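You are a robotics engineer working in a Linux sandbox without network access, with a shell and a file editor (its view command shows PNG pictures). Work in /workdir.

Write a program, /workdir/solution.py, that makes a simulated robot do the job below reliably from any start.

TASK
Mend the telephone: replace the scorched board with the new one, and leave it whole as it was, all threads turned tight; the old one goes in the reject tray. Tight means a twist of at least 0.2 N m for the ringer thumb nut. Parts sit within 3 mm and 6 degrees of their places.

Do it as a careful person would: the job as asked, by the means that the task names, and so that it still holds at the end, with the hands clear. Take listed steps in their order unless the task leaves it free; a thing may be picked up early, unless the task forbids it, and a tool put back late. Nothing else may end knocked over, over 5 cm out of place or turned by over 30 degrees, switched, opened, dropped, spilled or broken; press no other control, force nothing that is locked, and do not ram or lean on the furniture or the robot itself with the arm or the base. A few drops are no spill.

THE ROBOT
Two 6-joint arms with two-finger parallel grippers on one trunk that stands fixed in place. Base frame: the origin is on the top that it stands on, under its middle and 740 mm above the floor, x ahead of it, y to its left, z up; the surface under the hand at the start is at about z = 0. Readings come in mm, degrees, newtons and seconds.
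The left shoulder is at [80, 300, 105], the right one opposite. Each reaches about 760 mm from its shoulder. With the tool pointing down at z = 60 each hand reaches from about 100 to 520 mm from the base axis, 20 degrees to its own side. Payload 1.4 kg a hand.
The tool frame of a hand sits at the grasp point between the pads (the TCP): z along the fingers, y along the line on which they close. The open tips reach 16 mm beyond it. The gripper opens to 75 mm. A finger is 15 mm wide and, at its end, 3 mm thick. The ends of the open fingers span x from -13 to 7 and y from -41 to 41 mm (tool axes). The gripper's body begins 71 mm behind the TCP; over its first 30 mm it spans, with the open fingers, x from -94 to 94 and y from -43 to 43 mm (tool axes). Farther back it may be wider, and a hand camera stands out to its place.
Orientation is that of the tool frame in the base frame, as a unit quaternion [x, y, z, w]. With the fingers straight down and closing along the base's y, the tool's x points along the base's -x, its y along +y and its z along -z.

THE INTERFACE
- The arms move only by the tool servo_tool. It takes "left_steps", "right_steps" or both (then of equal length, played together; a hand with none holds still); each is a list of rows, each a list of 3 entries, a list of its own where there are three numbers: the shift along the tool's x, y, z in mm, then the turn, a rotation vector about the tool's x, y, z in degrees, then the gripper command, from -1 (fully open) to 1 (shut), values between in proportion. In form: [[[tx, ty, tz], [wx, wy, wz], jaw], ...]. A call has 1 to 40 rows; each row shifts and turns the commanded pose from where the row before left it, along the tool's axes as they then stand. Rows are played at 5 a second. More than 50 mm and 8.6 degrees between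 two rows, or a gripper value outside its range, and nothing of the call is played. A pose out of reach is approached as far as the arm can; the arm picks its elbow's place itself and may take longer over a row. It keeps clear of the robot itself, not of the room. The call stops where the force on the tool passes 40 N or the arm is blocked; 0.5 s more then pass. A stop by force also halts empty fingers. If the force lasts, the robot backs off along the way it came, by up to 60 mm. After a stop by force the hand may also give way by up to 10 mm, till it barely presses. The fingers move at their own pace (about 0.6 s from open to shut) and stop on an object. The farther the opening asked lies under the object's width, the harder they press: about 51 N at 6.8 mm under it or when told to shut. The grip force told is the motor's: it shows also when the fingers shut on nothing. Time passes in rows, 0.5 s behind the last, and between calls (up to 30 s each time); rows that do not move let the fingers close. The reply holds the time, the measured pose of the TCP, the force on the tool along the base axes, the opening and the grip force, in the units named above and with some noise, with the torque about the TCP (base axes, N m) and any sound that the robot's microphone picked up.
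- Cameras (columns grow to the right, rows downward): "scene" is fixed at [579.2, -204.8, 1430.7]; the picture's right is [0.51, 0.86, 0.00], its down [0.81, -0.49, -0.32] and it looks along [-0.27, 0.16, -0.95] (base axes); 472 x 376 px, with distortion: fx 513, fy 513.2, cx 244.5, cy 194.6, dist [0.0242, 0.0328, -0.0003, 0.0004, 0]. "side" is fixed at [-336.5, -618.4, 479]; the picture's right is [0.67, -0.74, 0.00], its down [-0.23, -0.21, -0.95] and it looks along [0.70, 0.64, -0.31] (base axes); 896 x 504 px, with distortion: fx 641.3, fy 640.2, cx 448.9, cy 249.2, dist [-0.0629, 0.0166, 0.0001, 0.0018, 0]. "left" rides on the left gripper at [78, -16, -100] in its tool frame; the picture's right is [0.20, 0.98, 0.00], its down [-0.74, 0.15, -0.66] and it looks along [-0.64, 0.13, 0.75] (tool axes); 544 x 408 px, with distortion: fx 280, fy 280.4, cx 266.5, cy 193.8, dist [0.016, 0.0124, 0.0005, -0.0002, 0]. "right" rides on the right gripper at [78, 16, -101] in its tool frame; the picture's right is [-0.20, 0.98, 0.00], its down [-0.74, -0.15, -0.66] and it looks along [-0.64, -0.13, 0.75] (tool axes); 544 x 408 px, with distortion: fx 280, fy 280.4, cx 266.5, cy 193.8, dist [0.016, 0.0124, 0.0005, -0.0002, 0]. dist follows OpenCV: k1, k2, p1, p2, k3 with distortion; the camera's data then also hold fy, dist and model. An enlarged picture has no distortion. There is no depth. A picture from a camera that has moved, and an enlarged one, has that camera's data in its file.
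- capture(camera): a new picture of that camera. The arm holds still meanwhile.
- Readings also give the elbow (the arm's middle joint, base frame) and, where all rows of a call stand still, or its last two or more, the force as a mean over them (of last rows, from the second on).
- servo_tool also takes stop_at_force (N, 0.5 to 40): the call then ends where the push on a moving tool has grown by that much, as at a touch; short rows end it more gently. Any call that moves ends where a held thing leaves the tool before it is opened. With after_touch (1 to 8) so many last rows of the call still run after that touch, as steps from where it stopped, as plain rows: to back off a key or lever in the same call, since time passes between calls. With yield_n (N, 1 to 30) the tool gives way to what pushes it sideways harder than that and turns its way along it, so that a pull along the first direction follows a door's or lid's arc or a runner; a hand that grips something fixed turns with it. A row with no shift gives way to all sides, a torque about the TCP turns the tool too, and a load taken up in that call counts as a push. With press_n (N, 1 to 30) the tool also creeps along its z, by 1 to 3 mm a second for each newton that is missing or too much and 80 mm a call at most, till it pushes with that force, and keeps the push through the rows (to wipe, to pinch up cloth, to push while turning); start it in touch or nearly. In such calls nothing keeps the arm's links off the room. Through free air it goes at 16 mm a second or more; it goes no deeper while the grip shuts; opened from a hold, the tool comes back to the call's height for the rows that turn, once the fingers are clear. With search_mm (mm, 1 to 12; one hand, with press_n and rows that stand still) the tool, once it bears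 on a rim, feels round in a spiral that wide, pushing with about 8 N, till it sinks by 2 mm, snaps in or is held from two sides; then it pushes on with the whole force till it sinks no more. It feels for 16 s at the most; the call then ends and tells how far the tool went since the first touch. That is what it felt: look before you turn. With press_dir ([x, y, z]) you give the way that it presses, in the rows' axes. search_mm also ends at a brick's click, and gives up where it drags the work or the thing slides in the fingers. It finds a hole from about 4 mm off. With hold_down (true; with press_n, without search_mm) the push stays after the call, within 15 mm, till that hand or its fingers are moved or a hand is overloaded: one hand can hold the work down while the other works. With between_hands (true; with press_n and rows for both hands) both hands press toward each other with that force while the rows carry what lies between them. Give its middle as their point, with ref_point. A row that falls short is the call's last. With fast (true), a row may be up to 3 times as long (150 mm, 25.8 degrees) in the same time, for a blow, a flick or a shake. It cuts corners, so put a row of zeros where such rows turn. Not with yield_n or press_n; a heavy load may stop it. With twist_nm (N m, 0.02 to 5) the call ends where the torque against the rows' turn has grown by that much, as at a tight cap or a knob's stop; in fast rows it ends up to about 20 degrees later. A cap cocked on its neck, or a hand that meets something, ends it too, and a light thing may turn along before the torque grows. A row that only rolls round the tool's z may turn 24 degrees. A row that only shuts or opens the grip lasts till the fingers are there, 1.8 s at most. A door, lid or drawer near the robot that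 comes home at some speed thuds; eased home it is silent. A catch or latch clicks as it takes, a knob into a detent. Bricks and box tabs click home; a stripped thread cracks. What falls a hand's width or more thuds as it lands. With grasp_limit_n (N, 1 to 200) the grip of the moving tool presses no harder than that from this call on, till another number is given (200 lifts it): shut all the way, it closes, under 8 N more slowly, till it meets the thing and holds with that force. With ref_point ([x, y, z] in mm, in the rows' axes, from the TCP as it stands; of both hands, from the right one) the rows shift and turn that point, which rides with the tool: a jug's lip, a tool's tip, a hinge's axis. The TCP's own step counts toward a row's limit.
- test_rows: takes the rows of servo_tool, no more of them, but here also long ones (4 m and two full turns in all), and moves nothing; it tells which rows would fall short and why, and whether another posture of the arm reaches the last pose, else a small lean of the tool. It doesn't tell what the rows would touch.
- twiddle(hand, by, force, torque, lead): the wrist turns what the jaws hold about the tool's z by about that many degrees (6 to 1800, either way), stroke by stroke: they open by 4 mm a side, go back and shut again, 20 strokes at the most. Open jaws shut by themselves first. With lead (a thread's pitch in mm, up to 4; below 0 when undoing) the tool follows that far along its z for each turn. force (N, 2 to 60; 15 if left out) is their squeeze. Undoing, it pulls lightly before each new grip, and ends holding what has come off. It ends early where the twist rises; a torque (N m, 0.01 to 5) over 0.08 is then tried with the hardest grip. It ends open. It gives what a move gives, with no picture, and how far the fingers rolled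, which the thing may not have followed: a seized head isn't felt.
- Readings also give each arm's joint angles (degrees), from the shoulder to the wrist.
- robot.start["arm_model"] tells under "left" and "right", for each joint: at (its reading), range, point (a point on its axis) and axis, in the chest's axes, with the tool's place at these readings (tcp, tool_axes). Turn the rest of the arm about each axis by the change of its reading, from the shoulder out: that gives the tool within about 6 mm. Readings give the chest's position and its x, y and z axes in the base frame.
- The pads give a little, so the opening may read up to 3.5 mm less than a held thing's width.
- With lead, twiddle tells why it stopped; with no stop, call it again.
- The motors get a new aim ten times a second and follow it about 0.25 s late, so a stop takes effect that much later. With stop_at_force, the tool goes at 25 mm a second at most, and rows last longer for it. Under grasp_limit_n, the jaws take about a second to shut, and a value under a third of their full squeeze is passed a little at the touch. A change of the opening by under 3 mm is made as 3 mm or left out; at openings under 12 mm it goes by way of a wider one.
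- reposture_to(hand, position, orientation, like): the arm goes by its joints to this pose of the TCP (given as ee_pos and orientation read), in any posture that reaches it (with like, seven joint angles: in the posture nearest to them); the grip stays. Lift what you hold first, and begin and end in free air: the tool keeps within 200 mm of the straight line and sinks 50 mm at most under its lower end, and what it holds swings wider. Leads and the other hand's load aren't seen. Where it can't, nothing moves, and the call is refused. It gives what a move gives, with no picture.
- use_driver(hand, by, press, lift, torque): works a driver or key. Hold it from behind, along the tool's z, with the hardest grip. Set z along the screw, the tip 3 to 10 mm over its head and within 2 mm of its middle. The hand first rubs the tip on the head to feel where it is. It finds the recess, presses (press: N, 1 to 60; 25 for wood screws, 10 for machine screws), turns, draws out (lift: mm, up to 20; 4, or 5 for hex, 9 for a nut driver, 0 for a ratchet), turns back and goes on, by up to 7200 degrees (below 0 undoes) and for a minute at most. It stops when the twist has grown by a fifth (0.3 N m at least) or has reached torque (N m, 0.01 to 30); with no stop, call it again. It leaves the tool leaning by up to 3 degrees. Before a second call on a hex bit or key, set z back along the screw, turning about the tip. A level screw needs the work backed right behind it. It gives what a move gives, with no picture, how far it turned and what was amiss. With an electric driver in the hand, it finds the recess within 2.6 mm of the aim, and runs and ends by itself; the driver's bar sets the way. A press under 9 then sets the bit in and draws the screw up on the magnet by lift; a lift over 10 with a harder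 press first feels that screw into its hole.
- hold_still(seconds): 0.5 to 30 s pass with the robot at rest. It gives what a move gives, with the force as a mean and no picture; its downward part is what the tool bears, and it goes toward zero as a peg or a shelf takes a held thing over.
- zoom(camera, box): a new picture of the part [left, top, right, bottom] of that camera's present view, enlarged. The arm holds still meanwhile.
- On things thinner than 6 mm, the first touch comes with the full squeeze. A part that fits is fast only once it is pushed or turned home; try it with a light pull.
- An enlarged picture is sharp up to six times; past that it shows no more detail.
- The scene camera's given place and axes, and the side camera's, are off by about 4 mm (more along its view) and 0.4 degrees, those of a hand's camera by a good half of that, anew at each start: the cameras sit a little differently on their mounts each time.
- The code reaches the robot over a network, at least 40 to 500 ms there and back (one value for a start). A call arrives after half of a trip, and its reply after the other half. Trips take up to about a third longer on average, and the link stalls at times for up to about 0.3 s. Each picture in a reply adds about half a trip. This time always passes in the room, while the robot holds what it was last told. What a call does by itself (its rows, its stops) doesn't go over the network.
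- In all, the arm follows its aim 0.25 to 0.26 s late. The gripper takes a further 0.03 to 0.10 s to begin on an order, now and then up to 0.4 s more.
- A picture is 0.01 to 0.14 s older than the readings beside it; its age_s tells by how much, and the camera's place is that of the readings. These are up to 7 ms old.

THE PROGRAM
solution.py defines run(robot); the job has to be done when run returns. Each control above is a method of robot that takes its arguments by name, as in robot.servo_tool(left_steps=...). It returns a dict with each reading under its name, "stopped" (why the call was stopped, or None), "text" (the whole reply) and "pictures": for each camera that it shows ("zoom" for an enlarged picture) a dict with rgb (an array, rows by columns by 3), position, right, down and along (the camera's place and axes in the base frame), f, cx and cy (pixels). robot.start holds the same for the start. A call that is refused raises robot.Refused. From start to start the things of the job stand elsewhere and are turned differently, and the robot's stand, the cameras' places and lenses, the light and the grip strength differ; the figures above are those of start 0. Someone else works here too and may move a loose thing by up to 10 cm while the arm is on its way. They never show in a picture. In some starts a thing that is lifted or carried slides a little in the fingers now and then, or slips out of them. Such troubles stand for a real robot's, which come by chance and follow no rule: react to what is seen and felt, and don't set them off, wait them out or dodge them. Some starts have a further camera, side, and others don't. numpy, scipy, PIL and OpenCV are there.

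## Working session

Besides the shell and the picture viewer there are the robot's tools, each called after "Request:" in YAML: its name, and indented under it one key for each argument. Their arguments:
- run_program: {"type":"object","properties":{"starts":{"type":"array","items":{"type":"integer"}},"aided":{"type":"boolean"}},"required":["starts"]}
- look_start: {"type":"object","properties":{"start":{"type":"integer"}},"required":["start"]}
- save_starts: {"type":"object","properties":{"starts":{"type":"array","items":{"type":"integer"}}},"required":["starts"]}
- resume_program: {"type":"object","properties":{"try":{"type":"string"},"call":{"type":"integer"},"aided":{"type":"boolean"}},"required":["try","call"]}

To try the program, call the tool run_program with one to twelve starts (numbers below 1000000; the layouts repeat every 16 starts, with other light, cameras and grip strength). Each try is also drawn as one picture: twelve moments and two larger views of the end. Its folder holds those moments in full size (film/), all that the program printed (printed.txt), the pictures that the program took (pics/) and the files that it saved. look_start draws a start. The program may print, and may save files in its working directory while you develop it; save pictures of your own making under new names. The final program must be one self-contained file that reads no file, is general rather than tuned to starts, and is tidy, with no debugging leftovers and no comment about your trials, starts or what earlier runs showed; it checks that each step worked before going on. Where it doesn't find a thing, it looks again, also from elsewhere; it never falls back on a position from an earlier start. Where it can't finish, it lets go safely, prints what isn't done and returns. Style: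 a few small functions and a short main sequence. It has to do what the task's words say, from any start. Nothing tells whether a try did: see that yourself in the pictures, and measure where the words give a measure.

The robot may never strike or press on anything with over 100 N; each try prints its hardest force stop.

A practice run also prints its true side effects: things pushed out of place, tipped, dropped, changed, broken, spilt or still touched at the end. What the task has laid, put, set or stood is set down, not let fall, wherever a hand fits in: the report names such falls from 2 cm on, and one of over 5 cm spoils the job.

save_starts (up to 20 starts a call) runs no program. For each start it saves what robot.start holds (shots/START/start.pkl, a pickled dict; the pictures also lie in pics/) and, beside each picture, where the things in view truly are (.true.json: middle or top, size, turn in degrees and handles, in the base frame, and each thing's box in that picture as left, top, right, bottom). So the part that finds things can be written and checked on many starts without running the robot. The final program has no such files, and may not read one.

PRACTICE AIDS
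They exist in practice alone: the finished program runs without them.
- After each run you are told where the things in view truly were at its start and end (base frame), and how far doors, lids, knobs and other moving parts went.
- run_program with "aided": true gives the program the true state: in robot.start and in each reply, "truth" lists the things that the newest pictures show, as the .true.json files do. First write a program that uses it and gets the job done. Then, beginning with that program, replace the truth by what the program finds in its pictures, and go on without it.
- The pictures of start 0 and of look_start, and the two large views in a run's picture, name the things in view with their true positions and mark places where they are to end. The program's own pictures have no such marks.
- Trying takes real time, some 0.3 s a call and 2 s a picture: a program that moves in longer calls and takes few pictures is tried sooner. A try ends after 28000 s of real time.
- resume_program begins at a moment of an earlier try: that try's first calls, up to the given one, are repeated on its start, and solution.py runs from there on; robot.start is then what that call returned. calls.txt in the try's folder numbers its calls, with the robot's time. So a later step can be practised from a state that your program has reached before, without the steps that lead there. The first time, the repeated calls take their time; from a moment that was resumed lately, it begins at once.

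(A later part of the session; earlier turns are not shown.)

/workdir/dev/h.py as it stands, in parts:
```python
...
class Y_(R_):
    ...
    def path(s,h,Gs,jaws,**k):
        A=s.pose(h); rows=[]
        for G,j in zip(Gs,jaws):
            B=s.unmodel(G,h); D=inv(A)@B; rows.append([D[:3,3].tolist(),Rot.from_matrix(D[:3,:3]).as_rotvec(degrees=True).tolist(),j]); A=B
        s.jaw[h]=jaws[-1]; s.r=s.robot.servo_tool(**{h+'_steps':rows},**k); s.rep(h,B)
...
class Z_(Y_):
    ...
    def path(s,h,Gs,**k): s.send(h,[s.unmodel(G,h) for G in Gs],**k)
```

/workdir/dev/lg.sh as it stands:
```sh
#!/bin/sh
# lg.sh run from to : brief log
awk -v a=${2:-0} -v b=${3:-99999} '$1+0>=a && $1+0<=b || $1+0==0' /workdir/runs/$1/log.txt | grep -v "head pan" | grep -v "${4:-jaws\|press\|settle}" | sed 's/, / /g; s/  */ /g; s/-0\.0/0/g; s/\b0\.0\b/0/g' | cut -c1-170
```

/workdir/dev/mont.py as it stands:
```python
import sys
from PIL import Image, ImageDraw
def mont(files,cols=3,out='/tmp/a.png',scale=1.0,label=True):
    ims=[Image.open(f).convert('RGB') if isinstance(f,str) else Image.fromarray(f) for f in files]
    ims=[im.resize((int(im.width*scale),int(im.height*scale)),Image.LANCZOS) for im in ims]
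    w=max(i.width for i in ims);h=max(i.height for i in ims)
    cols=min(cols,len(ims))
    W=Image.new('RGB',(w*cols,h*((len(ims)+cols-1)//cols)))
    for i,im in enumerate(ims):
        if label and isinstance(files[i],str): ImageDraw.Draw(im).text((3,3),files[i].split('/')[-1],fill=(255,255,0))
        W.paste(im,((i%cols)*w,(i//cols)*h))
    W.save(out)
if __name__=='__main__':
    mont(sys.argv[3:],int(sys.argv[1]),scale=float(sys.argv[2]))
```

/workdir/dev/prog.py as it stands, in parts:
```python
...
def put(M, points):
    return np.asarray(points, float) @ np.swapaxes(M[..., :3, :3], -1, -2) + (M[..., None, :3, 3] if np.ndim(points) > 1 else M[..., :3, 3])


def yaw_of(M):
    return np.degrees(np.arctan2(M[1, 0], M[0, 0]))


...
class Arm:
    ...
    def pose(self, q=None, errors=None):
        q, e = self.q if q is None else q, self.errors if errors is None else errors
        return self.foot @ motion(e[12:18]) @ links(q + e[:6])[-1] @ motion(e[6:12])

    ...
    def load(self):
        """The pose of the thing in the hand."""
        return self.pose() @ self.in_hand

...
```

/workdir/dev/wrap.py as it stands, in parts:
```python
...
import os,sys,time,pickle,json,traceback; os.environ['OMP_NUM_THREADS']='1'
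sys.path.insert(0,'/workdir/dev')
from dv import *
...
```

```bash
cd /workdir && sh dev/lg.sh 034_start5 222 245 press | head -30; echo ...; sh dev/lg.sh 034_start5 345 360 press;  sh dev/lg.sh 034_start5 494 514 press; ls runs/034_start5/dbg | sed -n '95,112p'
```

```text
 0 0 survey
 223 465 stroke to 200 at 200 F [-1.7 -1.2 8.1] [ 0.04 05 04] off [0.1 -0.1 29.2]
 224 467 lift
 226 471 settle 1 [0.2 0.3 -2.3 0.1 0 0]
 227 471 held left nut [0.54] slid [0.1 -0.3 -0.2 0.1 -0.1 0] o 23.5 T[-0.9 -8.7 -0.2 177.0] 1
 227 471 carry
 228 479 set_down
 229 479 held left nut [0.51] slid [0.2 0 -0.2 0 0 0] o 23.5 T[-2.7 5.8 -0.2 177.0] 0
 230 481 settle 1 [1.7 -1.5 -0.4 0.2 0.1 0.1]
 231 484 touch_down -1.4
 233 486 jaws 44 -> 44.3 [0 0 0]
 233 486 withdraw left nut
 236 490 look left nut [0.55] [2.7 2.8] moved [0.3 1.0 0 0 0 0] arm [0 0.1 0] T[-4.4 5.0 0 176.8] 0
 236 490 ==== STEP 5 put_aside right nut real 759 cpu 61
 236 490 unscrew right nut left tilt12
 236 490 take_hold right nut left tilt12
 236 490 reach_for right nut left tilt12
 236 490 train base
 237 494 sights 100 [99.8 273.7] 175
 238 494 look base [0.52] [6.9 7.2] moved [-0.6 -0.1 0 0 0 0.2] arm [0 0 0] T[-2.1 8.8 0 -0.7] 0
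 240 497 look base [0.51] [7.0 7.1] moved [0.2 0.3 0.1 0 -0.1 -0.1] arm [0 0 0] T[-1.9 9.1 0.1 -0.8] 0
 242 500 look base [0.44] [6.6 6.9] moved [-0.3 0.3 0 0 0 -0.1] arm [0 0 -0.1] T[-2.2 9.5 0 -0.9] 0
 244 504 settle 1 [0.2 0.1 1.5 -0.2 0 0.1]
 245 505 jaws 0 -> 23.8 [0 0.1 0.5]
...
 0 0 survey
 345 740 stroke to 180 at 179 F [-0.2 1.2 9. ] [ 0.05 02 01] off [1.1 1.2 29.7]
 346 742 lift
 348 746 settle 1 [1.1 0 0.9 -0.1 0 0.2]
 349 746 held right nut [0.46] slid [-0.2 0.6 -0.7 -0.3 -0.3 0] o 23.5 T[1.2 -7.1 -1.0 -164.3] 1
 349 746 carry
 350 751 set_down
 351 751 held right nut [0.55] slid [0.2 0.1 -0.2 0.1 -0.2 0] o 23.5 T[7.3 3.8 -0.9 -164.9] 0
 352 754 settle 1 [0.3 0.6 -2.8 -0.1 -0.1 0]
 353 756 touch_down -1.5
 355 758 jaws 44 -> 44.3 [0 0.2 0]
 355 758 withdraw right nut
 358 762 look right nut [0.57] [2.8 2.8] moved [1.3 0.8 0 0 0 -0.1] arm [0 0 0] T[6.3 4.0 0 -164.0] 0
 358 762 ==== STEP 6 put_aside ringer real 1111 cpu 84
 358 762 reach_for ringer left tilt0
 358 762 train base
 359 768 sights 102 [211.4 349.0] 323
 360 768 look base [0.42] [7.2 7.2] moved [-1.7 -0.2 0.1 0.2 0 0.3] arm [-0.1 -0.1 0.2] T[-3.6 9.6 0.1 -0.6] 0
 0 0 survey
 494 951 look base [0.39] [6.4 6.5] moved [0.7 -0.1 0 0 0 0.1] arm [0 0 0] T[-2.6 8.4 0 -0.5] 0
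 494 951 misfit [0.6 0.4 -1.4]
 494 951 ==== STEP 10 screw_on left nut real 1287 cpu 105
 494 951 reach_for left nut left tilt12
 494 951 train left nut
 495 956 sights 111 [8.3 23.4] 21
 496 956 look left nut [0.58] [2.4 2.4] moved [-0.7 1.2 0 0 0 0.1] arm [0 0 0] T[-3.7 3.8 0 176.9] 0
 498 958 look left nut [0.49] [2.3 2.7] moved [1.1 0 -0.1 0 0 0] arm [-0.1 0 0] T[-4.8 3.9 -0.1 176.9] 0
 500 961 LOST left nut [0.07 11] [0 0]
 500 961 PRINT left nut: the left nut is not to be seen
 500 961 back_off
 502 966 back_off
 503 967 find_again left nut
 507 972 identify 0.75 [342.7 388.7 -1.9 -104.2 0.7]
 507 972 identify 0.88 [336.4 359.9 45.1 138.2 5.3]
 509 977 identify 0.68 [355.8 392.1 -2.2 -88.4 3.7]
 509 977 identify 1.73 [383.1 382.9 2.6 150.4 3.4]
 509 977 plan_places left nut
 509 977 PRINT left nut: there is no room on the table
 509 977 back_off
 511 991 back_off
 512 992 plan_places left nut
 512 992 PRINT left nut: there is no room on the table
 512 992 back_off
 513 1001 back_off
 514 1002 plan_places left nut
 514 1002 PRINT left nut: there is no room on the table
 514 1002 back_off
v0175_base.jpg
v0175_base.pkl
v0182_base.jpg
v0182_base.pkl
v0184_base.jpg
v0184_base.pkl
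v0190_base.jpg
v0190_base.pkl
v0192_base.jpg
v0192_base.pkl
v0201_base.jpg
v0201_base.pkl
v0203_base.jpg
v0203_base.pkl
v0209_base.jpg
v0209_base.pkl
v0211_base.jpg
v0211_base.pkl
```

```bash
cd /workdir && ls runs/034_start5/dbg | grep "v049[4-9]\|v05" | grep jpg; python dev/mont.py 3 0.55 runs/034_start5/dbg/v0496*.jpg runs/034_start5/dbg/v0498*.jpg runs/034_start5/dbg/v0500*.jpg runs/034_start5/dbg/v0507*.jpg runs/034_start5/dbg/v0509*.jpg; sed -n 494,503p runs/034_start5/calls.txt | cut -c1-200
```

```text
v0494_base.jpg
v0496_leftnut.jpg
v0498_leftnut.jpg
v0500_lost_leftnut.jpg
v0507_ident.jpg
v0509_ident.jpg
494 951.1 s capture
495 956.2 s servo_tool
496 956.2 s capture
497 958.4 s servo_tool
498 958.5 s capture
499 961.1 s servo_tool
500 961.2 s capture
501 962.9 s servo_tool
502 965.6 s servo_tool
503 966.8 s servo_tool
```

View /tmp/a.png

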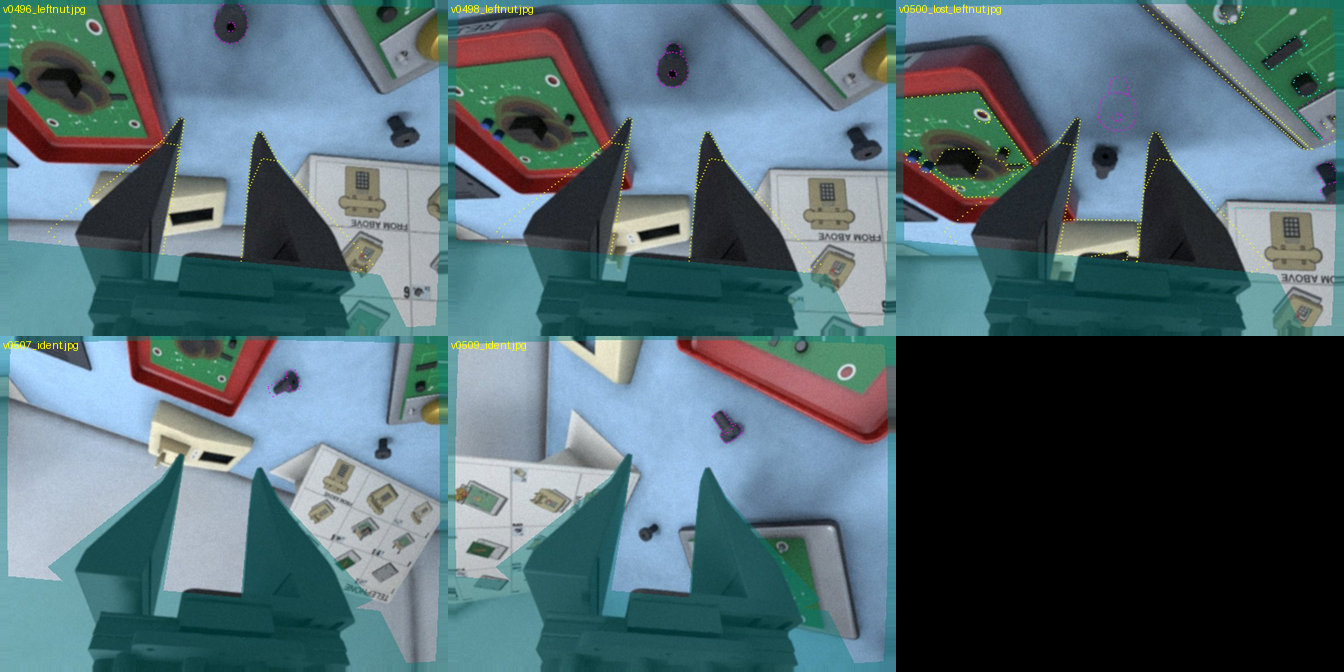

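```bash
cd /workdir && cat > dev/t40.py <<'E'
import sys,pickle; sys.path.insert(0,'/workdir/dev')
from dv import *
import wrap
b,k,n=pickle.load(open('runs/034_start5/state10.pkl','rb'))
for name,M in b.poses.items(): print(name,np.round(M[:3,3],1),round(yaw_of(M)))
mv=pickle.load(open('runs/034_start5/moves.pkl','rb')); a=b.arms[0]
for m in mv:
    if 494<=m[0]<=502: P=a.pose(m[3]); print(m[0],m[1],np.round(P[:3,3],1),np.round(m[3],1),m[4],m[9],np.round(put(P,[(0,22,16),(0,-22,16)]),1).tolist())
E
python dev/t40.py; ls runs/034_start5 runs/034_start5/film; cat runs/034_start5/printed.txt | head
```

```text
tray [347.7 249.6   0. ] 89
pad [191.6 896.5   0. ] -75
base [228.9 553.8   0. ] -44
leaflet [605.6 739.    0. ] -94
handset [168.5 109.2   0. ] 81
housing [602.3 300.8   0. ] 176
keypad [ 31.3 505.7   0. ] -94
left nut [281.9 420.4   0. ] 100
right nut [401.5 613.7   0. ] -167
scorched board [349.2 248.2   4. ] 89
new board [233.5 558.1  18. ] -45
ringer [272.1 598.6  20. ] -45
495 left [303.5 414.9 128.7] [ 21.7  -2.9 105.1  67.7  -3.2  34.7] [ 0.2 -0.1  0.6] None [[311.8, 435.5, 113.0], [301.6, 392.7, 113.0]]
497 left [276.3 420.6 111.5] [ 24.8  -7.9 113.5  65.4  -4.3  44.2] [ 0.3 -0.1  0.4] None [[286.9, 440.3, 96.0], [272.0, 398.9, 95.7]]
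499 left [275.7 422.2  63.9] [ 25.7  -6.1 122.8  54.8  -5.1  45.5] [0.  0.1 1.6] None [[286.4, 441.6, 48.1], [271.2, 400.3, 48.4]]
501 left [275.7 422.1  64. ] [ 25.6  -6.  122.7  54.9  -5.   45.5] [-1.2  0.2  0.4] None [[286.5, 441.5, 48.2], [271.2, 400.2, 48.5]]
502 left [274.4 420.6 122.7] [ 25.3  -7.8 110.8  68.5  -5.   45.3] [ 0.2 -0.3 -0.3] None [[285.2, 439.9, 106.9], [269.8, 398.7, 107.2]]
runs/034_start5:
calls.txt
dbg
film
film.png
log.txt
moves.pkl
pics
printed.txt
solution.py
state0.pkl
state1.pkl
state10.pkl
state2.pkl
state3.pkl
state4.pkl
state5.pkl
state6.pkl
state7.pkl
state8.pkl
state9.pkl

runs/034_start5/film:
00_0s.png
01_19s.png
02_62s.png
03_118s.png
04_171s.png
05_244s.png
06_358s.png
07_494s.png
08_653s.png
09_813s.png
10_951s.png
11_1038s.png
left nut: the left nut is not to be seen
left nut: there is no room on the table
left nut: there is no room on the table
left nut: there is no room on the table
left nut: there is no room on the table
left nut: there is no room on the table
gave up on the left nut; not done: screw on (left nut), screw on (right nut), put back (keypad), put back (housing), put back (handset)
```

```bash
cd /workdir && grep -n "STEP 13" runs/034_start6/log.txt | cut -c1-100; n=$(grep "STEP 13" runs/034_start6/log.txt | awk '{print $1}'); sh dev/lg.sh 034_start6 $((n+8)) $((n+50)) "jaws" | head -60
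```

```text
777: 800  1682  ==== STEP 13 put_back housing real 2183 cpu 167
 0 0 survey
 809 1699 look housing [0.37] [3.9 3.9] moved [0.4 0.5 -0.5 -0.1 0 0] arm [0 -0.1 -0.3] T[0.4 -2.8 -0.5 -1.2] 0
 809 1699 lift
 812 1705 settle 2 [-0.1 0 -0.5 0.1 0 0.1]
 813 1705 held housing [0.36] slid [0 0 -0.3 0 0.2 0] o 21.6 T[-0.4 -3.1 0.4 -1.3] 0
 813 1705 lower_onto_base
 813 1705 approach
 814 1713 sights 86 [14.1 183.5] 72
 815 1713 held housing [0.38] slid [0.1 0.2 -0.2 -0.1 -0.1 -0.1] o 21.6 T[4.7 -1.8 3.8 -1.0] 2
 815 1713 look base [0.37] [1.8 2.1] moved [-0.1 0.1 0 0 0 -0.2] arm [0 0 0] T[4.6 1.7 0 -0.8] 0
 815 1713 carry
 817 1720 line_up
 818 1720 held housing [0.35] slid [0.1 0 -0.1 0 0 0] o 21.6 T[6.3 2.3 -0.3 -0.8] 0
 818 1720 look base [0.36] [] moved [1.3 0.4 0 0 0 -0.1] arm [0 -0.1 0] T[5.9 2.1 0 -0.9] 0
 819 1721 settle 1 [-0.3 -0.5 -0.6 0.2 0 -0.2]
 820 1721 held housing [0.36] slid [-0.1 0 0 0 0 0] o 21.6 T[7.0 2.0 -0.2 -0.7] 0
 820 1721 look base [0.32] [] moved [0.5 -0.3 0.1 0 0 -0.1] arm [0 0 0] T[6.4 1.7 0.1 -1.0] 0
 822 1724 settle 2 [0 0 0.7 -0.1 0.2 0.3]
 825 1727 settle 3 [-0.3 0.4 0.6 0 -0.1 0]
 832 1734 settle 7 [0.4 0.8 0.2 0 -0.1 -0.1]
 833 1736 touch_down 0.5
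 834 1736 held housing [0.37] slid [0 0 0.1 0 -0.2 0] o 21.6 T[5.6 3.2 -0.6 -1.2] 0
 834 1736 misfit [0.7 0.2 1.1]
 835 1738 press 8 [-0.7 -0.3 -1.1] F [ 1.8 1.3 13. ]
 836 1739 press 14 [0.2 -0.4 -0.7] F [ 1.1 2. 17. ]
 837 1740 ! ['heard: snap']
 837 1740 press 20 [-0.3 0.1 -1.6] F [ 0.9 1.3 22. ]
 838 1741 press 23 [-1.4 -0.8 -1.4] F [ 1.1 2.5 23.6]
 839 1743 press 11.5 [1.5 1.0 2.4] F [ 1.8 2.8 14.4]
 841 1745 withdraw housing
 843 1750 inspect housing
 844 1750 look base [0.39] [4.4 4.5] moved [0.2 -1.1 -0.1 0 0 -0.2] arm [0 0 -0.1] T[6.6 0.7 -0.1 -1.2] 0
 844 1750 misfit [3.3 0.1 0]
 844 1750 reach_for housing right tilt18
 844 1750 train base
 845 1754 sights 103 [122.5 242.5] 240
 846 1754 look base [0.37] [4.1 4.1] moved [0.5 -0.5 0.1 0 -0.1 0.4] arm [0 0 0.1] T[7.2 0.2 0.1 -0.8] 0
 848 1757 look base [0.37] [4.0 4.1] moved [0.2 -0.2 0.2 0 0 -0.1] arm [0.1 0.1 0.1] T[7.3 0 0.2 -0.8] 0
 850 1760 look base [0.33] [2.5 2.5] moved [0.4 0.2 0.1 0.1 0.1 -0.1] arm [0.2 0 0.1] T[7.7 0.2 0.1 -0.9] 0
```

```bash
cd /workdir && n=$(grep "STEP 8" runs/034_start14/log.txt | awk '{print $1}'); sh dev/lg.sh 034_start14 $((n+7)) $((n+32)) "jaws" | head -40; sh dev/lg.sh 034_start10 0 62 | head -60
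```

```text
 0 0 survey
 405 928 look new board [0.64] [6.6 6.7] moved [0 0.2 0 0 0 -0.1] arm [-1.8 -0.5 -0.6] T[5.0 10.6 0 0] 0
 406 934 sights 104 [55.4 123.6] 98
 407 934 look new board [0.61] [6.5 6.5] moved [0 0.1 0 0 0 0.1] arm [0 -0.2 0.1] T[5.0 10.7 0 0] 0
 409 937 look new board [0.6] [6.4 6.5] moved [-0.2 -0.1 -0.1 0 0 0] arm [-0.1 -0.1 0] T[4.8 10.6 -0.1 0] 0
 411 940 look new board [0.59] [6.6 6.6] moved [0.2 0.1 -0.1 0.1 0 0] arm [-0.1 0.1 -0.1] T[5.0 10.7 -0.1 0] 0
 413 944 settle 1 [-0.5 -0.2 0.2 0.1 0 -0.2]
 415 945 look new board [0.57] [6.2 6.2] moved [0.2 0.2 0 0.1 0 0] arm [0 0 0] T[5.2 10.9 0 0] 0
 415 945 lift
 418 952 settle 2 [0 0.1 0.9 -0.4 -0.1 -0.1]
 419 952 held new board [0.58] slid [0 0 0 0 0.1 0] o 27.4 T[5.8 10.0 0.1 0.1] 0
 419 952 lower_onto_base
 419 952 approach
 420 956 sights 101 [18.3 66.6] 66
 421 956 held new board [0.57] slid [0 0 0 0 0 0] o 27.4 T[0.8 11.2 2.1 -0.3] 0
 421 956 look base [0.47] [3.4 3.6] moved [3.8 0.2 0.1 0 0 0.2] arm [-0.2 0.3 0.3] T[2.0 12.4 0.1 0.2] 0
 421 956 carry
 423 962 line_up
 424 962 held new board [0.59] slid [0 0 0 0 0 0] o 27.4 T[2.3 12.5 4.8 0.2] 1
 424 962 look base [0.6] [] moved [0.9 0.2 0 0 0 -0.2] arm [-0.6 1.1 0.5] T[2.9 12.6 0 0] 0
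 427 966 settle 3 [-0.1 0 0 0.1 -0.2 0.1]
 428 966 held new board [0.5] slid [-0.8 0.5 1.1 0.1 -0.2 0.3] o 27.4 T[1.0 12.3 4.9 0.2] 0
 428 966 look base [0.8] [] moved [-0.4 0 -0.1 0 0 0] arm [0.1 -0.2 -0.1] T[2.5 12.6 -0.1 0] 0
 0 0 survey
 9 19 {'tray': [344.5 -441.8 90.3] 'pad': [259.8 238.8 -79.6] 'new board': [260.1 239.1 -78.9] 'base': [324.6 -105.5 -81.6] 'leaflet': [590.3 -8.5 -88.2]} [720. 430.]
 9 19 ==== STEP 0 bring_near new board real 18 cpu 4
 9 19 plan_places new board
 9 19 ==== STEP 1 put_aside handset real 38 cpu 14
 9 19 reach_for handset left tilt30
 9 19 train base
 10 19 fingers left [0.57] [1.8 1.2 1.8 -0.1 0 0]
 12 36 look base [0.32] [0 1.2] moved [51.3 29.6 0.2 0 0.1 -6.5] arm [-0.7 1.0 -4.0] T[44.3 28.5 0.2 -6.1] 0
 14 41 look base [0.25] [0 1.6] moved [5.4 -37.9 0 0 0 3.3] arm [-1.0 0.6 -2.7] T[45.6 -9.8 0 -2.8] 0
 16 44 look base [0.25] [0 2.7] moved [-12.4 -4.6 -0.3 0 -0.1 -0.4] arm [-0.4 0.7 14.4] T[33.0 -13.8 -0.3 -3.1] 0
 17 52 sights 116 [132.9 219.7] 157
 18 52 look base [0.27] [0 1.8] moved [-12.6 12.1 0.2 0.2 -0.1 2.3] arm [2.1 1.1 3.1] T[21.1 -1.0 0.2 -0.9] 0
 20 54 LOST base [0.21 11] [0 0]
 20 54 PRINT handset: the base is not to be seen
 20 54 back_off
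 21 56 back_off
 22 58 find_again base
 24 63 reach_for handset right tilt6
 24 63 train base
 25 63 fingers right [0.66] [-0.9 2.4 -0.1 -0.1 0 0]
 27 66 look base [0.49] [0 7.0] moved [0.3 1.5 0.4 0 0 -0.2] arm [0 8.4 0.1] T[-4.9 0.1 0.4 -1.1] 0
 29 71 look base [0.56] [7.1 7.4] moved [-0.1 -0.4 0 0 0 0.4] arm [-6.8 1.2 -1.1] T[-5.0 -0.3 0 -0.7] 0
 31 74 look base [0.55] [8.7 8.7] moved [-0.2 0.3 0 -0.1 0 0.1] arm [4.1 0.4 1.3] T[-5.2 0 0 -0.5] 0
 32 80 sights 89 [166.1 239.0] 168
 33 80 look base [0.52] [8.3 8.4] moved [0 -0.2 0 0 0 0.3] arm [1.1 -2.6 0.1] T[-5.2 -0.3 0 -0.2] 0
 35 82 look base [0.53] [8.4 8.3] moved [0.4 0.2 -0.1 0 0 0.1] arm [0.1 -0.4 0] T[-4.8 -0.1 -0.1 -0.1] 0
 35 82 PRINT handset: the way is out of reach
 35 82 back_off
 36 84 back_off
 38 87 reach_for handset left tilt30
 38 87 train base
 40 99 sights 102 [125.2 202.2] 128
 41 99 LOST base [0.21 11] [0 0]
 41 99 PRINT handset: the base is not to be seen
 41 99 back_off
 42 101 back_off
 43 102 find_again base
 45 107 reach_for handset left tilt30
 45 107 train base
 46 116 sights 100 [133.0 204.5] 124
 47 116 look base [0.26] [0 1.5] moved [18.5 -2.1 0 0.1 -0.1 -0.6] arm [4.0 1.0 -1.7] T[13.7 -2.2 0 -0.7] 0
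 49 119 look base [0.26] [1.0 1.3] moved [-0.1 -0.8 0.6 0 -0.1 0.5] arm [1.6 0.5 0] T[13.6 -3.0 0.6 -0.3] 0
 49 119 PRINT handset: the way is out of reach
 49 119 back_off
 50 121 back_off
 51 122 reach_for handset right tilt0
 51 122 train base
 53 133 sights 36 [164.7 260.2] 203
 54 133 look base [0.53] [3.3 8.7] moved [-15.0 3.4 0 0 0 0.2] arm [-2.1 -0.4 -0.1] T[-1.4 0.4 0 -0.1] 0
 56 136 look base [0.52] [8.4 8.5] moved [0.2 -0.6 0.2 0 0 -0.1] arm [-0.4 -0.1 0.1] T[-1.2 -0.2 0.2 -0.2] 0
 58 139 look base [0.53] [8.0 8.0] moved [-0.1 0.3 0.2 -0.1 -0.1 0] arm [-0.1 -0.1 0.1] T[-1.3 0.2 0.2 -0.3] 0
 61 144 look base [0.53] [7.2 7.2] moved [0.5 0.4 0.1 0 0 0] arm [0 -0.1 0.1] T[-0.8 0.6 0.1 -0.3] 0
 61 144 lift
```

```bash
cd /workdir && sh dev/lg.sh 034_start14 429 446 "jaws" | head -22; ls runs/034_start14/dbg | grep "v04[23]" | grep jpg | tr '\n' ' '; python dev/mont.py 3 0.6 runs/034_start10/dbg/v0012*.jpg runs/034_start10/dbg/v0016*.jpg runs/034_start10/dbg/v0049*.jpg runs/034_start6/dbg/v0844*.jpg runs/034_start14/dbg/v0428_base.jpg $(ls runs/034_start14/dbg/v043*lost*.jpg | head -1)
```

```text
 0 0 survey
 430 968 settle 2 [0.1 0.1 -0.5 0 0.1 -0.1]
 431 968 held new board [0.5] slid [-0.2 0.2 0.2 0.1 -0.1 0.1] o 27.4 T[0.7 11.8 4.6 0.2] 0
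 431 968 look base [0.77] [] moved [-0.3 -0.1 -0.2 0 0.1 0.2] arm [0.1 -0.4 -0.3] T[2.2 12.5 -0.2 0.2] 0
 432 970 settle 1 [-0.3 0 -0.9 0 0 0.1]
 433 970 held new board [0.5] slid [0 0.1 0.1 0 0 0] o 27.4 T[0.3 12.2 4.8 0.1] 0
 433 970 look base [0.79] [] moved [-0.1 0 -0.3 0 0.1 0] arm [0 -0.4 -0.4] T[2.1 12.5 -0.3 0.2] 0
 440 978 settle 7 [-1.2 -0.7 -3.3 0.2 -0.4 -0.1]
 441 980 touch_down 16.3
 442 980 held new board [0.48] slid [-0.2 0 0.7 0.2 -0.5 0] o 27.4 T[0.7 11.7 5.7 0.2] 1
 442 980 misfit [0.7 0.1 17.8]
 442 980 lift
 445 987 settle 2 [0.2 -0.2 1.0 0.1 0.3 0.2]
 446 987 held new board [0.55] slid [1.1 -0.7 -2.1 -0.3 0.8 -0.4] o 27.4 T[0.6 12.5 4.8 0.5] 1
 446 987 approach
v0421_base.jpg v0421_held_newboard.jpg v0424_base.jpg v0424_held_newboard.jpg v0428_base.jpg v0428_held_newboard.jpg v0431_base.jpg v0431_held_newboard.jpg v0433_base.jpg v0433_held_newboard.jpg ls: cannot access 'runs/034_start14/dbg/v043*lost*.jpg': No such file or directory
```

View /tmp/a.png

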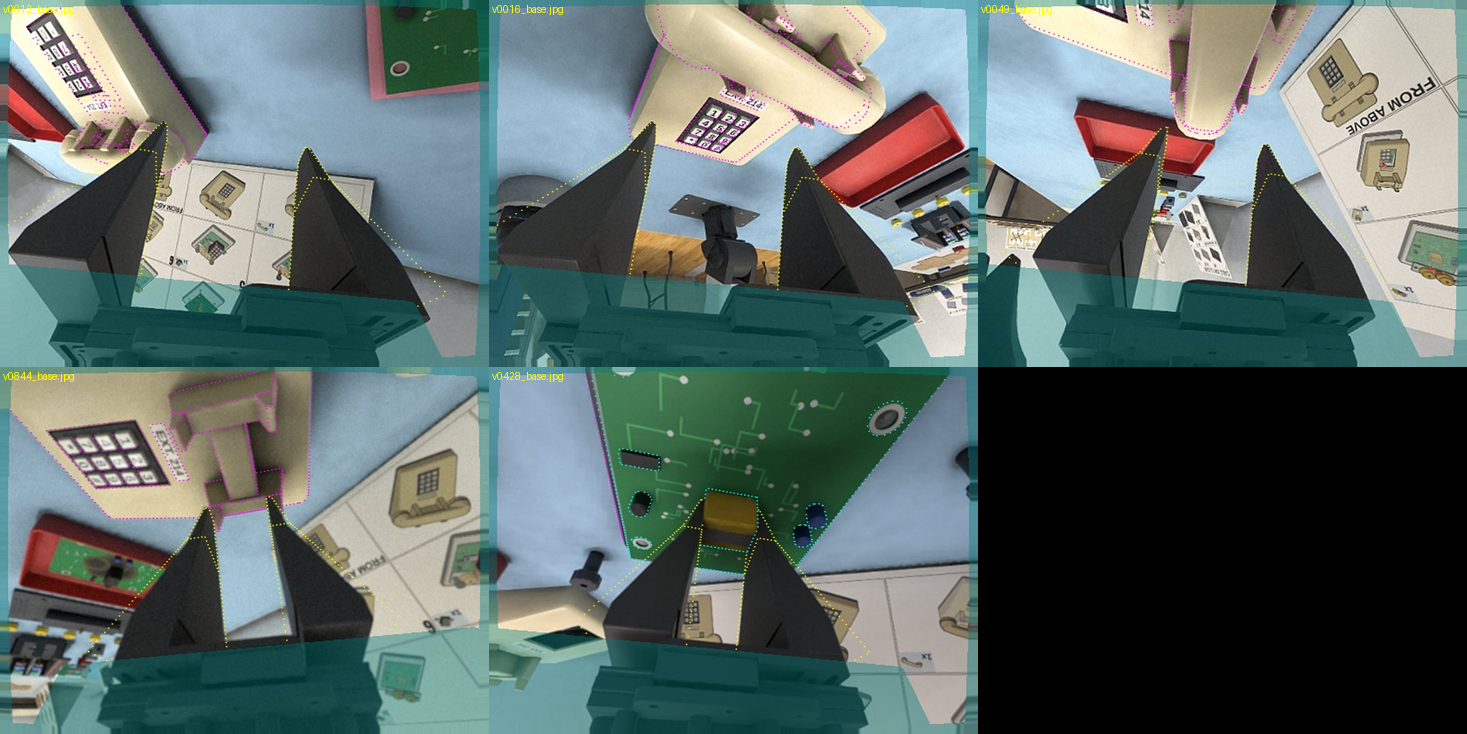

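```bash
cd /workdir && sh dev/lg.sh 034_start3 850 872 "jaws" | head -24; echo; sh dev/lg.sh 034_start13 253 262 "zzz" | head -14; echo; n=$(grep "snap home" runs/034_start13/log.txt | head -1| awk '{print $1}'); sh dev/lg.sh 034_start13 $((n-14)) $((n+42)) "jaws\|look" | head -50
```

```text
 0 0 survey
 850 1908 look housing [0.43] [6.0 6.0] moved [-0.4 -0.2 -0.2 0.1 0 0.1] arm [-0.1 -0.1 -0.2] T[-2.9 11.6 -0.2 -0.4] 0
 852 1913 settle 1 [0.6 0.3 -0.6 0 0 0]
 854 1914 look housing [0.42] [5.3 5.4] moved [1.4 0.3 0.1 0.2 0.1 0] arm [0.1 0.1 0.1] T[-1.8 11.8 0.1 0.5] 0
 854 1914 lift
 856 1920 ! stopped in row 8 (right hand): the held thing left the tool; the commanded pose is now the measured one []
 856 1920 PRINT housing: the right arm was stopped: stopped in row 8 (right hand): the held thing left the tool; the commanded pose is now the measured one
 856 1920 back_off
 857 1921 back_off
 860 1926 find_again housing
 864 1934 identify 6.49 [295.3 -232.6 -0.6 -82.7 0.7]
 864 1934 reach_for housing right tilt30
 864 1934 train housing
 865 1940 sights 102 [4.9 165.8] 161
 866 1940 look housing [0.45] [5.9 5.9] moved [-1.0 -0.4 -0.3 0 0 0.1] arm [-0.1 0 -0.1] T[-0.9 12.0 -0.3 0.4] 0
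 868 1943 look housing [0.45] [5.9 6.0] moved [0.1 -0.2 -0.2 0 0 0] arm [-0.1 0 -0.1] T[-0.8 11.8 -0.2 0.4] 0
 870 1946 look housing [0.45] [6.2 6.2] moved [0.2 0.3 -0.3 0.1 0 0] arm [0 0 0] T[-0.6 12.1 -0.3 0.4] 0
 871 1950 settle 0 [0 -0.5 0.4 -0.2 -0.1 0.1]

 0 0 survey
 253 510 settle 1 [0.9 -0.1 1.5 -0.1 0 0.2]
 254 512 jaws 0 -> 23.4 [-1.2 -0.4 -1.7]
 255 513 press 10 [-0.5 0.1 -1.8] F [ 1.6 -1. 9.2]
 256 517 ! stopped in row 17 (left hand): the held thing left the tool; the commanded pose is now the measured one []
 257 518 PRINT left nut: the turning of the left nut was stopped: stopped in row 17 (left hand): the held thing left the tool; the commanded pose is now the measured one
 257 518 back_off
 259 521 jaws 14.0 -> 14.0 [1.1 1.2 -0.8]
 260 523 back_off
 261 524 unscrew left nut left tilt18
 261 524 take_hold left nut left tilt18
 261 524 reach_for left nut left tilt18
 261 524 train base
 262 531 sights 98 [182.4 264.4] 200

 0 0 survey
1149 2030 settle 5 [-0.3 0.2 -0.4 0 -0.1 -0.1]
1152 2034 settle 3 [0.3 0.3 0.8 0.4 0 0.1]
1153 2036 touch_down 3.8
1154 2036 held housing [0.42] slid [0 0 0 -0.1 -0.3 0] o 21.6 T[-3.1 2.5 -0.3 0.8] 0
1154 2036 misfit [2.9 0.3 4.3]
1155 2037 press 8 [1.4 0.7 -2.7] F [-0.3 -0.2 10.1]
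1156 2038 press 14 [0 -0.4 -0.5] F [-0.7 -0.1 15.4]
1157 2040 press 20 [0 -0.3 -0.5] F [-0.8 0.3 20.9]
1158 2041 press 26 [-1.1 -1.3 -3.9] F [-0.3 -1.2 24.6]
1159 2042 press 32 [-0.1 -0.6 -2.7] F [-2.9 -1.2 29.8]
1160 2043 press 35 [0 -0.1 -0.1] F [-1. -1. 32.7]
1161 2044 press 17.5 [1.5 2.4 6.7] F [-4.2 -3.1 16.7]
1161 2044 PRINT housing: the housing doesn't snap home
1161 2044 back_off
1162 2046 back_off
1164 2050 lower_onto_base
1164 2050 approach
1165 2054 sights 85 [11.2 81.1] 69
1166 2054 held housing [0.39 142] slid [0.3 -0.1 0.5 -0.2 -3.0 -0.1] o 21.6 T[3.0 4.4 3.7 1.0] 3
1166 2054 carry
1168 2062 line_up
1169 2062 held housing [0.39] slid [-0.1 0 0.1 0 -0.3 -0.2] o 21.6 T[-2.3 3.5 1.2 0.7] 0
1176 2069 settle 7 [0.9 0.8 1.0 0 0 -0.2]
1177 2069 held housing [0.39] slid [0 0 -0.1 0 0.2 0.2] o 21.6 T[-2.6 1.9 0.8 0.3] 0
1183 2074 settle 6 [0.9 -1.0 0.3 0.2 0.1 0]
1184 2074 held housing [0.39] slid [0 0 0.1 0 0 0] o 21.6 T[-3.2 3.6 -0.5 0.1] 0
1185 2075 settle 1 [-0.1 0 -0.8 0 -0.1 0]
1186 2075 held housing [0.39] slid [0 0 0 0 0 0] o 21.6 T[-3.7 3.1 0.6 1.0] 0
1188 2078 settle 2 [-0.1 0.4 -0.4 -0.1 0 0.2]
1192 2082 settle 4 [-0.2 0.4 0.4 0 0.1 0]
1195 2085 settle 3 [0.4 -0.2 0.7 0.1 -0.3 0.1]
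1196 2087 touch_down 0.4
1197 2087 held housing [0.4] slid [0 0 -0.1 0 0.1 0] o 21.6 T[-3.6 3.1 0.6 1.1] 0
1197 2087 misfit [0.6 0.2 1.0]
1198 2089 press 8 [0 -0.6 -0.5] F [ 1.3 0.4 10.1]
1199 2090 press 14 [0.3 -1.1 -0.8] F [-0.7 -0.5 16.1]
1200 2091 press 20 [0 -0.2 -0.5] F [-0.2 0.1 21.2]
1201 2092 press 26 [-1.2 -1.7 -5.5] F [-1.9 -1.2 24.7]
1202 2094 press 32 [-0.3 -0.4 -1.1] F [-1.7 -0.5 30.6]
1203 2095 ! ['heard: snap']
1203 2095 press 35 [-0.2 -0.7 -0.7] F [-4.4 -2.7 33.2]
```

```bash
cd /workdir && sh dev/lg.sh 034_start13 1126 1153 "jaws" | head -30;  sh dev/lg.sh 034_start13 1204 1250 "jaws\|settle" | head -14; for s in 2 3 4 7 9 12; do grep -B5 -A1 "heard: snap" runs/034_start$s/log.txt | tail -7 | grep "press\|misfit" | awk -v s=$s '{printf "%s ", $3" "$4} END {print " <- start " s}'; done; sh dev/lg.sh 034_start13 240 252 "zzz" | head -12
```

```text
 0 0 survey
1126 2006 held housing [0.39] slid [0 0 0 0 -0.1 0] o 21.6 T[-4.5 2.8 1.0 0.5] 1
1126 2006 approach
1127 2010 sights 83 [18.0 79.9] 72
1128 2010 held housing [0.42] slid [0 0 0 0 0 0] o 21.6 T[-3.8 5.5 0.3 0.5] 0
1128 2010 look base [0.41] [3.0 3.1] moved [0.1 -2.0 0 0 0 -0.2] arm [0 -0.1 0] T[-4.7 2.8 0 1.2] 0
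1128 2010 carry
1130 2016 line_up
1131 2016 held housing [0.38] slid [0 0 0.1 0 -0.2 -0.1] o 21.6 T[-3.5 2.3 1.1 0.5] 0
1131 2016 look base [0.51] [] moved [0.4 -1.7 0.1 0 0 -0.1] arm [0 -0.1 -0.1] T[-4.2 1.1 0.1 1.1] 0
1132 2017 settle 1 [-0.1 -0.1 0.9 0.1 0.1 0.2]
1133 2017 held housing [0.39] slid [0 0 0 0 0.1 0] o 21.6 T[-2.7 1.6 1.2 1.0] 0
1133 2017 look base [0.5] [] moved [0 -0.5 0.2 -0.1 0 0] arm [0.1 -0.1 0.1] T[-4.2 0.6 0.2 1.1] 0
1135 2019 settle 2 [0.1 -0.2 -0.7 -0.4 -0.3 -0.1]
1136 2019 held housing [0.4] slid [0 0 0 0 0.1 0.1] o 21.6 T[-3.5 2.0 1.2 0.4] 1
1136 2019 look base [0.47] [] moved [-0.1 0.8 0 0 0 -0.1] arm [0 0.1 0.1] T[-4.3 1.4 0 1.0] 0
1141 2023 settle 5 [0 0 -0.8 0 -0.3 0]
1142 2023 held housing [0.4] slid [0 0 0 0 0 0] o 21.6 T[-3.1 2.4 0.8 1.1] 0
1142 2023 look base [0.5] [] moved [0.2 -0.1 0 0 0 0] arm [0 0 0] T[-4.2 1.3 0 1.1] 0
1144 2026 settle 2 [0.2 -0.3 0.4 0.1 -0.1 0.1]
1149 2030 settle 5 [-0.3 0.2 -0.4 0 -0.1 -0.1]
1152 2034 settle 3 [0.3 0.3 0.8 0.4 0 0.1]
1153 2036 touch_down 3.8
 0 0 survey
1204 2096 press 17.5 [1.5 2.8 6.9] F [-5.2 -2.3 17.6]
1206 2098 withdraw housing
1208 2102 inspect housing
1209 2102 look base [0.43] [5.5 5.5] moved [0.1 1.7 -0.2 0.1 0 -0.2] arm [-0.1 0 -0.2] T[-3.4 5.4 -0.2 0.7] 0
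1209 2102 misfit [0.2 0.2 0]
1209 2102 ==== STEP 14 put_back handset real 2824 cpu 214
1209 2102 reach_for handset right tilt24
1209 2102 train handset
1210 2111 sights 111 [7.8 34.4] 36
1211 2111 look handset [0.42] [1.8 2.0] moved [4.0 4.4 -0.1 0 0 0.5] arm [-0.1 0.2 -0.1] T[7.0 -10.1 -0.1 1.0] 0
1213 2114 look handset [0.45] [2.3 2.5] moved [0.2 -2.6 -0.2 0 0 0.1] arm [-0.4 0.1 0.1] T[7.3 -12.7 -0.2 1.0] 0
1215 2117 look handset [0.45] [2.3 2.3] moved [0.1 0.3 -0.1 0 0 0] arm [-0.1 0.1 0] T[7.4 -12.4 -0.1 1.0] 0
1218 2120 look handset [0.51] [2.8 2.8] moved [-2.8 0.2 -0.1 0 0 0] arm [0.1 0.1 -0.1] T[4.0 -13.0 -0.1 1.1] 0
misfit [0.4, press 8 press 14 press 20  <- start 2
misfit [0.3, press 8 press 14 press 20  <- start 3
misfit [1.1, press 8 press 14 press 20  <- start 4
misfit [0.9, press 8 press 14  <- start 7
misfit [0.9, press 8 press 14 press 20  <- start 9
misfit [0.6, press 8 press 14 press 20  <- start 12
 0 0 survey
 240 483 look base [0.4] [6.0 6.2] moved [0.2 0.2 0 0 0 0.2] arm [0 0 0] T[-3.3 2.6 0 1.7] 0
 242 489 look base [0.45] [6.7 6.8] moved [0 -0.1 0.1 0 0 -0.3] arm [0.1 0 0.1] T[-3.3 2.5 0.1 1.4] 0
 242 489 nut_height 5.2
 242 489 settle 0 [-0.1 0.8 0.2 -0.5 -0.3 -0.1]
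 243 490 jaws 0 -> 23.4 [0.6 -0.5 0.3]
 244 492 press 10 [-0.9 0.1 -2.1] F [-3.5 0.9 9.4]
 246 498 stroke to 160 at 160 F [-0.6 1.5 8.7] [04 09 01] off [-0.4 0.5 29.7]
 249 503 jaws 44 -> 44.3 [1.0 0.7 -0.4]
 250 503 look base [0.41] [6.3 6.3] moved [-1.2 0.4 0 0 0 0] arm [0 0 0] T[-4.5 2.9 0 1.4] 0
 252 508 look base [0.46] [6.9 7.0] moved [0.8 -0.1 -0.2 0 0 -0.3] arm [0.1 0.1 -0.1] T[-3.7 2.8 -0.2 1.1] 0
 252 508 nut_height 5.2
```

```bash
cd /workdir && cat dev/t31.py; cat dev/dv.py | head -40; sed -n 1,14p dev/t17.py; cat dev/ed.py
```

```text
from t17 import *
import random
random.seed(int(sys.argv[1])); rng=np.random.default_rng(0)
fs=[f for f in sorted(glob.glob('../runs/032_start*/dbg/*.pkl')) if 'held_' not in f and 'ident' not in f]
fs=[f for f in fs if '_base' not in f or 'lost' in f or random.random()<0.12][int(sys.argv[1])::2]
st={}; t=time.time()
for f in fs:
    v,rec=loadview(f); pile=rec['pile']; shape=joined(pile)
    others=[(SHAPES[n],M) for n,M in rec['poses'].items() if n not in pile and n not in('tray','pad')]+[(Shape(finger_solids(rec['opening'])),rec['hand'])]
    if rec['held']: others.append((SHAPES[rec['held']],rec['hand']@rec['in_hand']))
    T=rec.get('found',level(rec['poses'][rec['root']],0))
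    for d in (3,20,70):
        a=rng.uniform(0,6.3); E=frame(d*np.array([np.cos(a),np.sin(a),0]))@T@spin(2,rng.uniform(-1,1)*min(d/2,25))
        M=recognise(v,shape,E,spread((10,10,1.5),(0.6,0.6,4)),others)
        k='lost' if M is None else 'ok' if norm((M-T)[:3,3])<5 else 'WRONG'
        st.setdefault((rec['root'],d),[]).append(k)
        if k=='WRONG' or (k=='lost' and d==3): print(f[12:],d,k,M is not None and change(T,M).round())
for r in sorted({k[0] for k in st}): print(r,*[[st[r,d].count(k) for k in('ok','lost','WRONG')] for d in (3,20,70)])
print((time.time()-t)/len(fs)/3)
"""dev helpers for prog"""
import sys,pickle,json,time,glob; sys.path.insert(0,'/workdir/dev')
import prog; from prog import *
from mont import mont
np.set_printoptions(precision=2, suppress=True, linewidth=170)
def draw(view,items,scale=2,mask=True):
    im=view.rgb.copy()
    if mask: im[view.clear==0]=im[view.clear==0]*0.6+np.array([0,50,50])
    im=cv2.resize(im,None,fx=scale,fy=scale,interpolation=cv2.INTER_CUBIC)
    for k,(shape,M) in enumerate(items):
        P,D=outline(view,shape,M,[(s,N) for s,N in items if N is not M])
        if len(P):
          for u,v in (view.pixels(put(M,P))+.5)*scale-.5: cv2.circle(im,(int(round(u*16)),int(round(v*16))),9,[(255,0,255),(255,255,0),(0,255,255)][k%3],-1,cv2.LINE_AA,4)
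    return im
NAMES={'telephone base':'base','telephone housing':'housing','telephone handset':'handset','telephone keypad':'keypad','bell ringer':'ringer','scorched board':'scorched board','new board':'new board','antistatic pad':'pad','reject tray':'tray','leaflet':'leaflet','ringer thumb nut':'nut'}
def truths(tr):
    out={}
    for t in tr:
        if 'centre' in t and t['name'] in NAMES:
            out.setdefault(NAMES[t['name']],[]).append((frame([*t['centre'][:2],t['foot_top_z'][0]],t['yaw']),t['tilt']))
    return out
def start(i):
    s=pickle.load(open(f'/workdir/shots/{i}/start.pkl','rb')); T={}
    for f in glob.glob(f'/workdir/shots/{i}/pics/*.true.json'):
        tr=json.load(open(f)); tr=tr['things'] if isinstance(tr,dict) else tr
        for k,v in truths(tr).items(): T.setdefault(k,[]).extend(m for m,_ in v)
    if 'base' not in T: T['base']=[level(T['housing'][0],0)]
    return s,{k:min(v,key=lambda m:norm(m[:2,3]-T['base'][0][:2,3])) for k,v in T.items()}
from dv import *
def loadview(f):
    png,clear,pose,f_,c,rec=pickle.load(open(f,'rb')); rgb=cv2.imdecode(png,1)
    v=View(dict(f=f_,cx=c[0],cy=c[1],rgb=rgb),pose); v.clear=np.unpackbits(clear)[:rgb.shape[0]*rgb.shape[1]].reshape(rgb.shape[:2]); return v,rec
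if __name__=='__main__':
  b,k,n=pickle.load(open('../runs/026_start0/state8.pkl','rb')); v,rec=loadview('../runs/026_start0/dbg/v0427_lost_base.pkl'); a=b.arms[0]
  def count(name,M,hand,root='base'):
    H=M@hand; v.pose=H@a.mount; pile=b.pile(root)
    return len(outline(v,joined(pile),b.poses[root],[(SHAPES[name],M),(Shape(finger_solids(28)),H)])[0])
  del b.poses['new board']
  for name in ('new board','ringer','left nut','keypad','housing','handset'):
    for pt,hd,w,_ in GRIPS[name][:4]:
      hand=hand_at(pt,hd,6); S=b.seat(name)
      print(name,hd,[count(name,raised(S,h),hand) for h in (0,16,58)],[[count(name,frame((r*np.cos(t),r*np.sin(t),58))@S,hand) for t in np.arange(8)*np.pi/4] for r in (70,140,200)])
"""tiny editing helpers"""
import glob,re
def _find(t):
    fs=[f for f in sorted(glob.glob('/workdir/dev/p[0-9]_*.py')) if t in open(f).read()]
    assert len(fs)==1 and open(fs[0]).read().count(t)==1,(t,fs)
    return fs[0]
def rep(a,b):
    f=_find(a); s=open(f).read(); open(f,'w').write(s.replace(a,b))
def redef(new,name=None):
    """replace a function or method (by name of the first def in new, or name)"""
    new=new.strip('\n'); ind=re.match(r' *',new).group() if new else ''
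    name=name or re.search(r'def (\w+)',new).group(1)
    if name.startswith('.'): ind,name='    ',name[1:]
    head='\n'+ind+f'def {name}('; f=_find(head); s=open(f).read(); a=s.index(head)+1
    m=re.search(r'\n\n+(?= {0,%d}\S)'%len(ind),s[a:]); b=a+m.start() if m else len(s.rstrip('\n'))
    if not new: b=a+m.end() if m else len(s)
    open(f,'w').write(s[:a]+new+s[b:])
```

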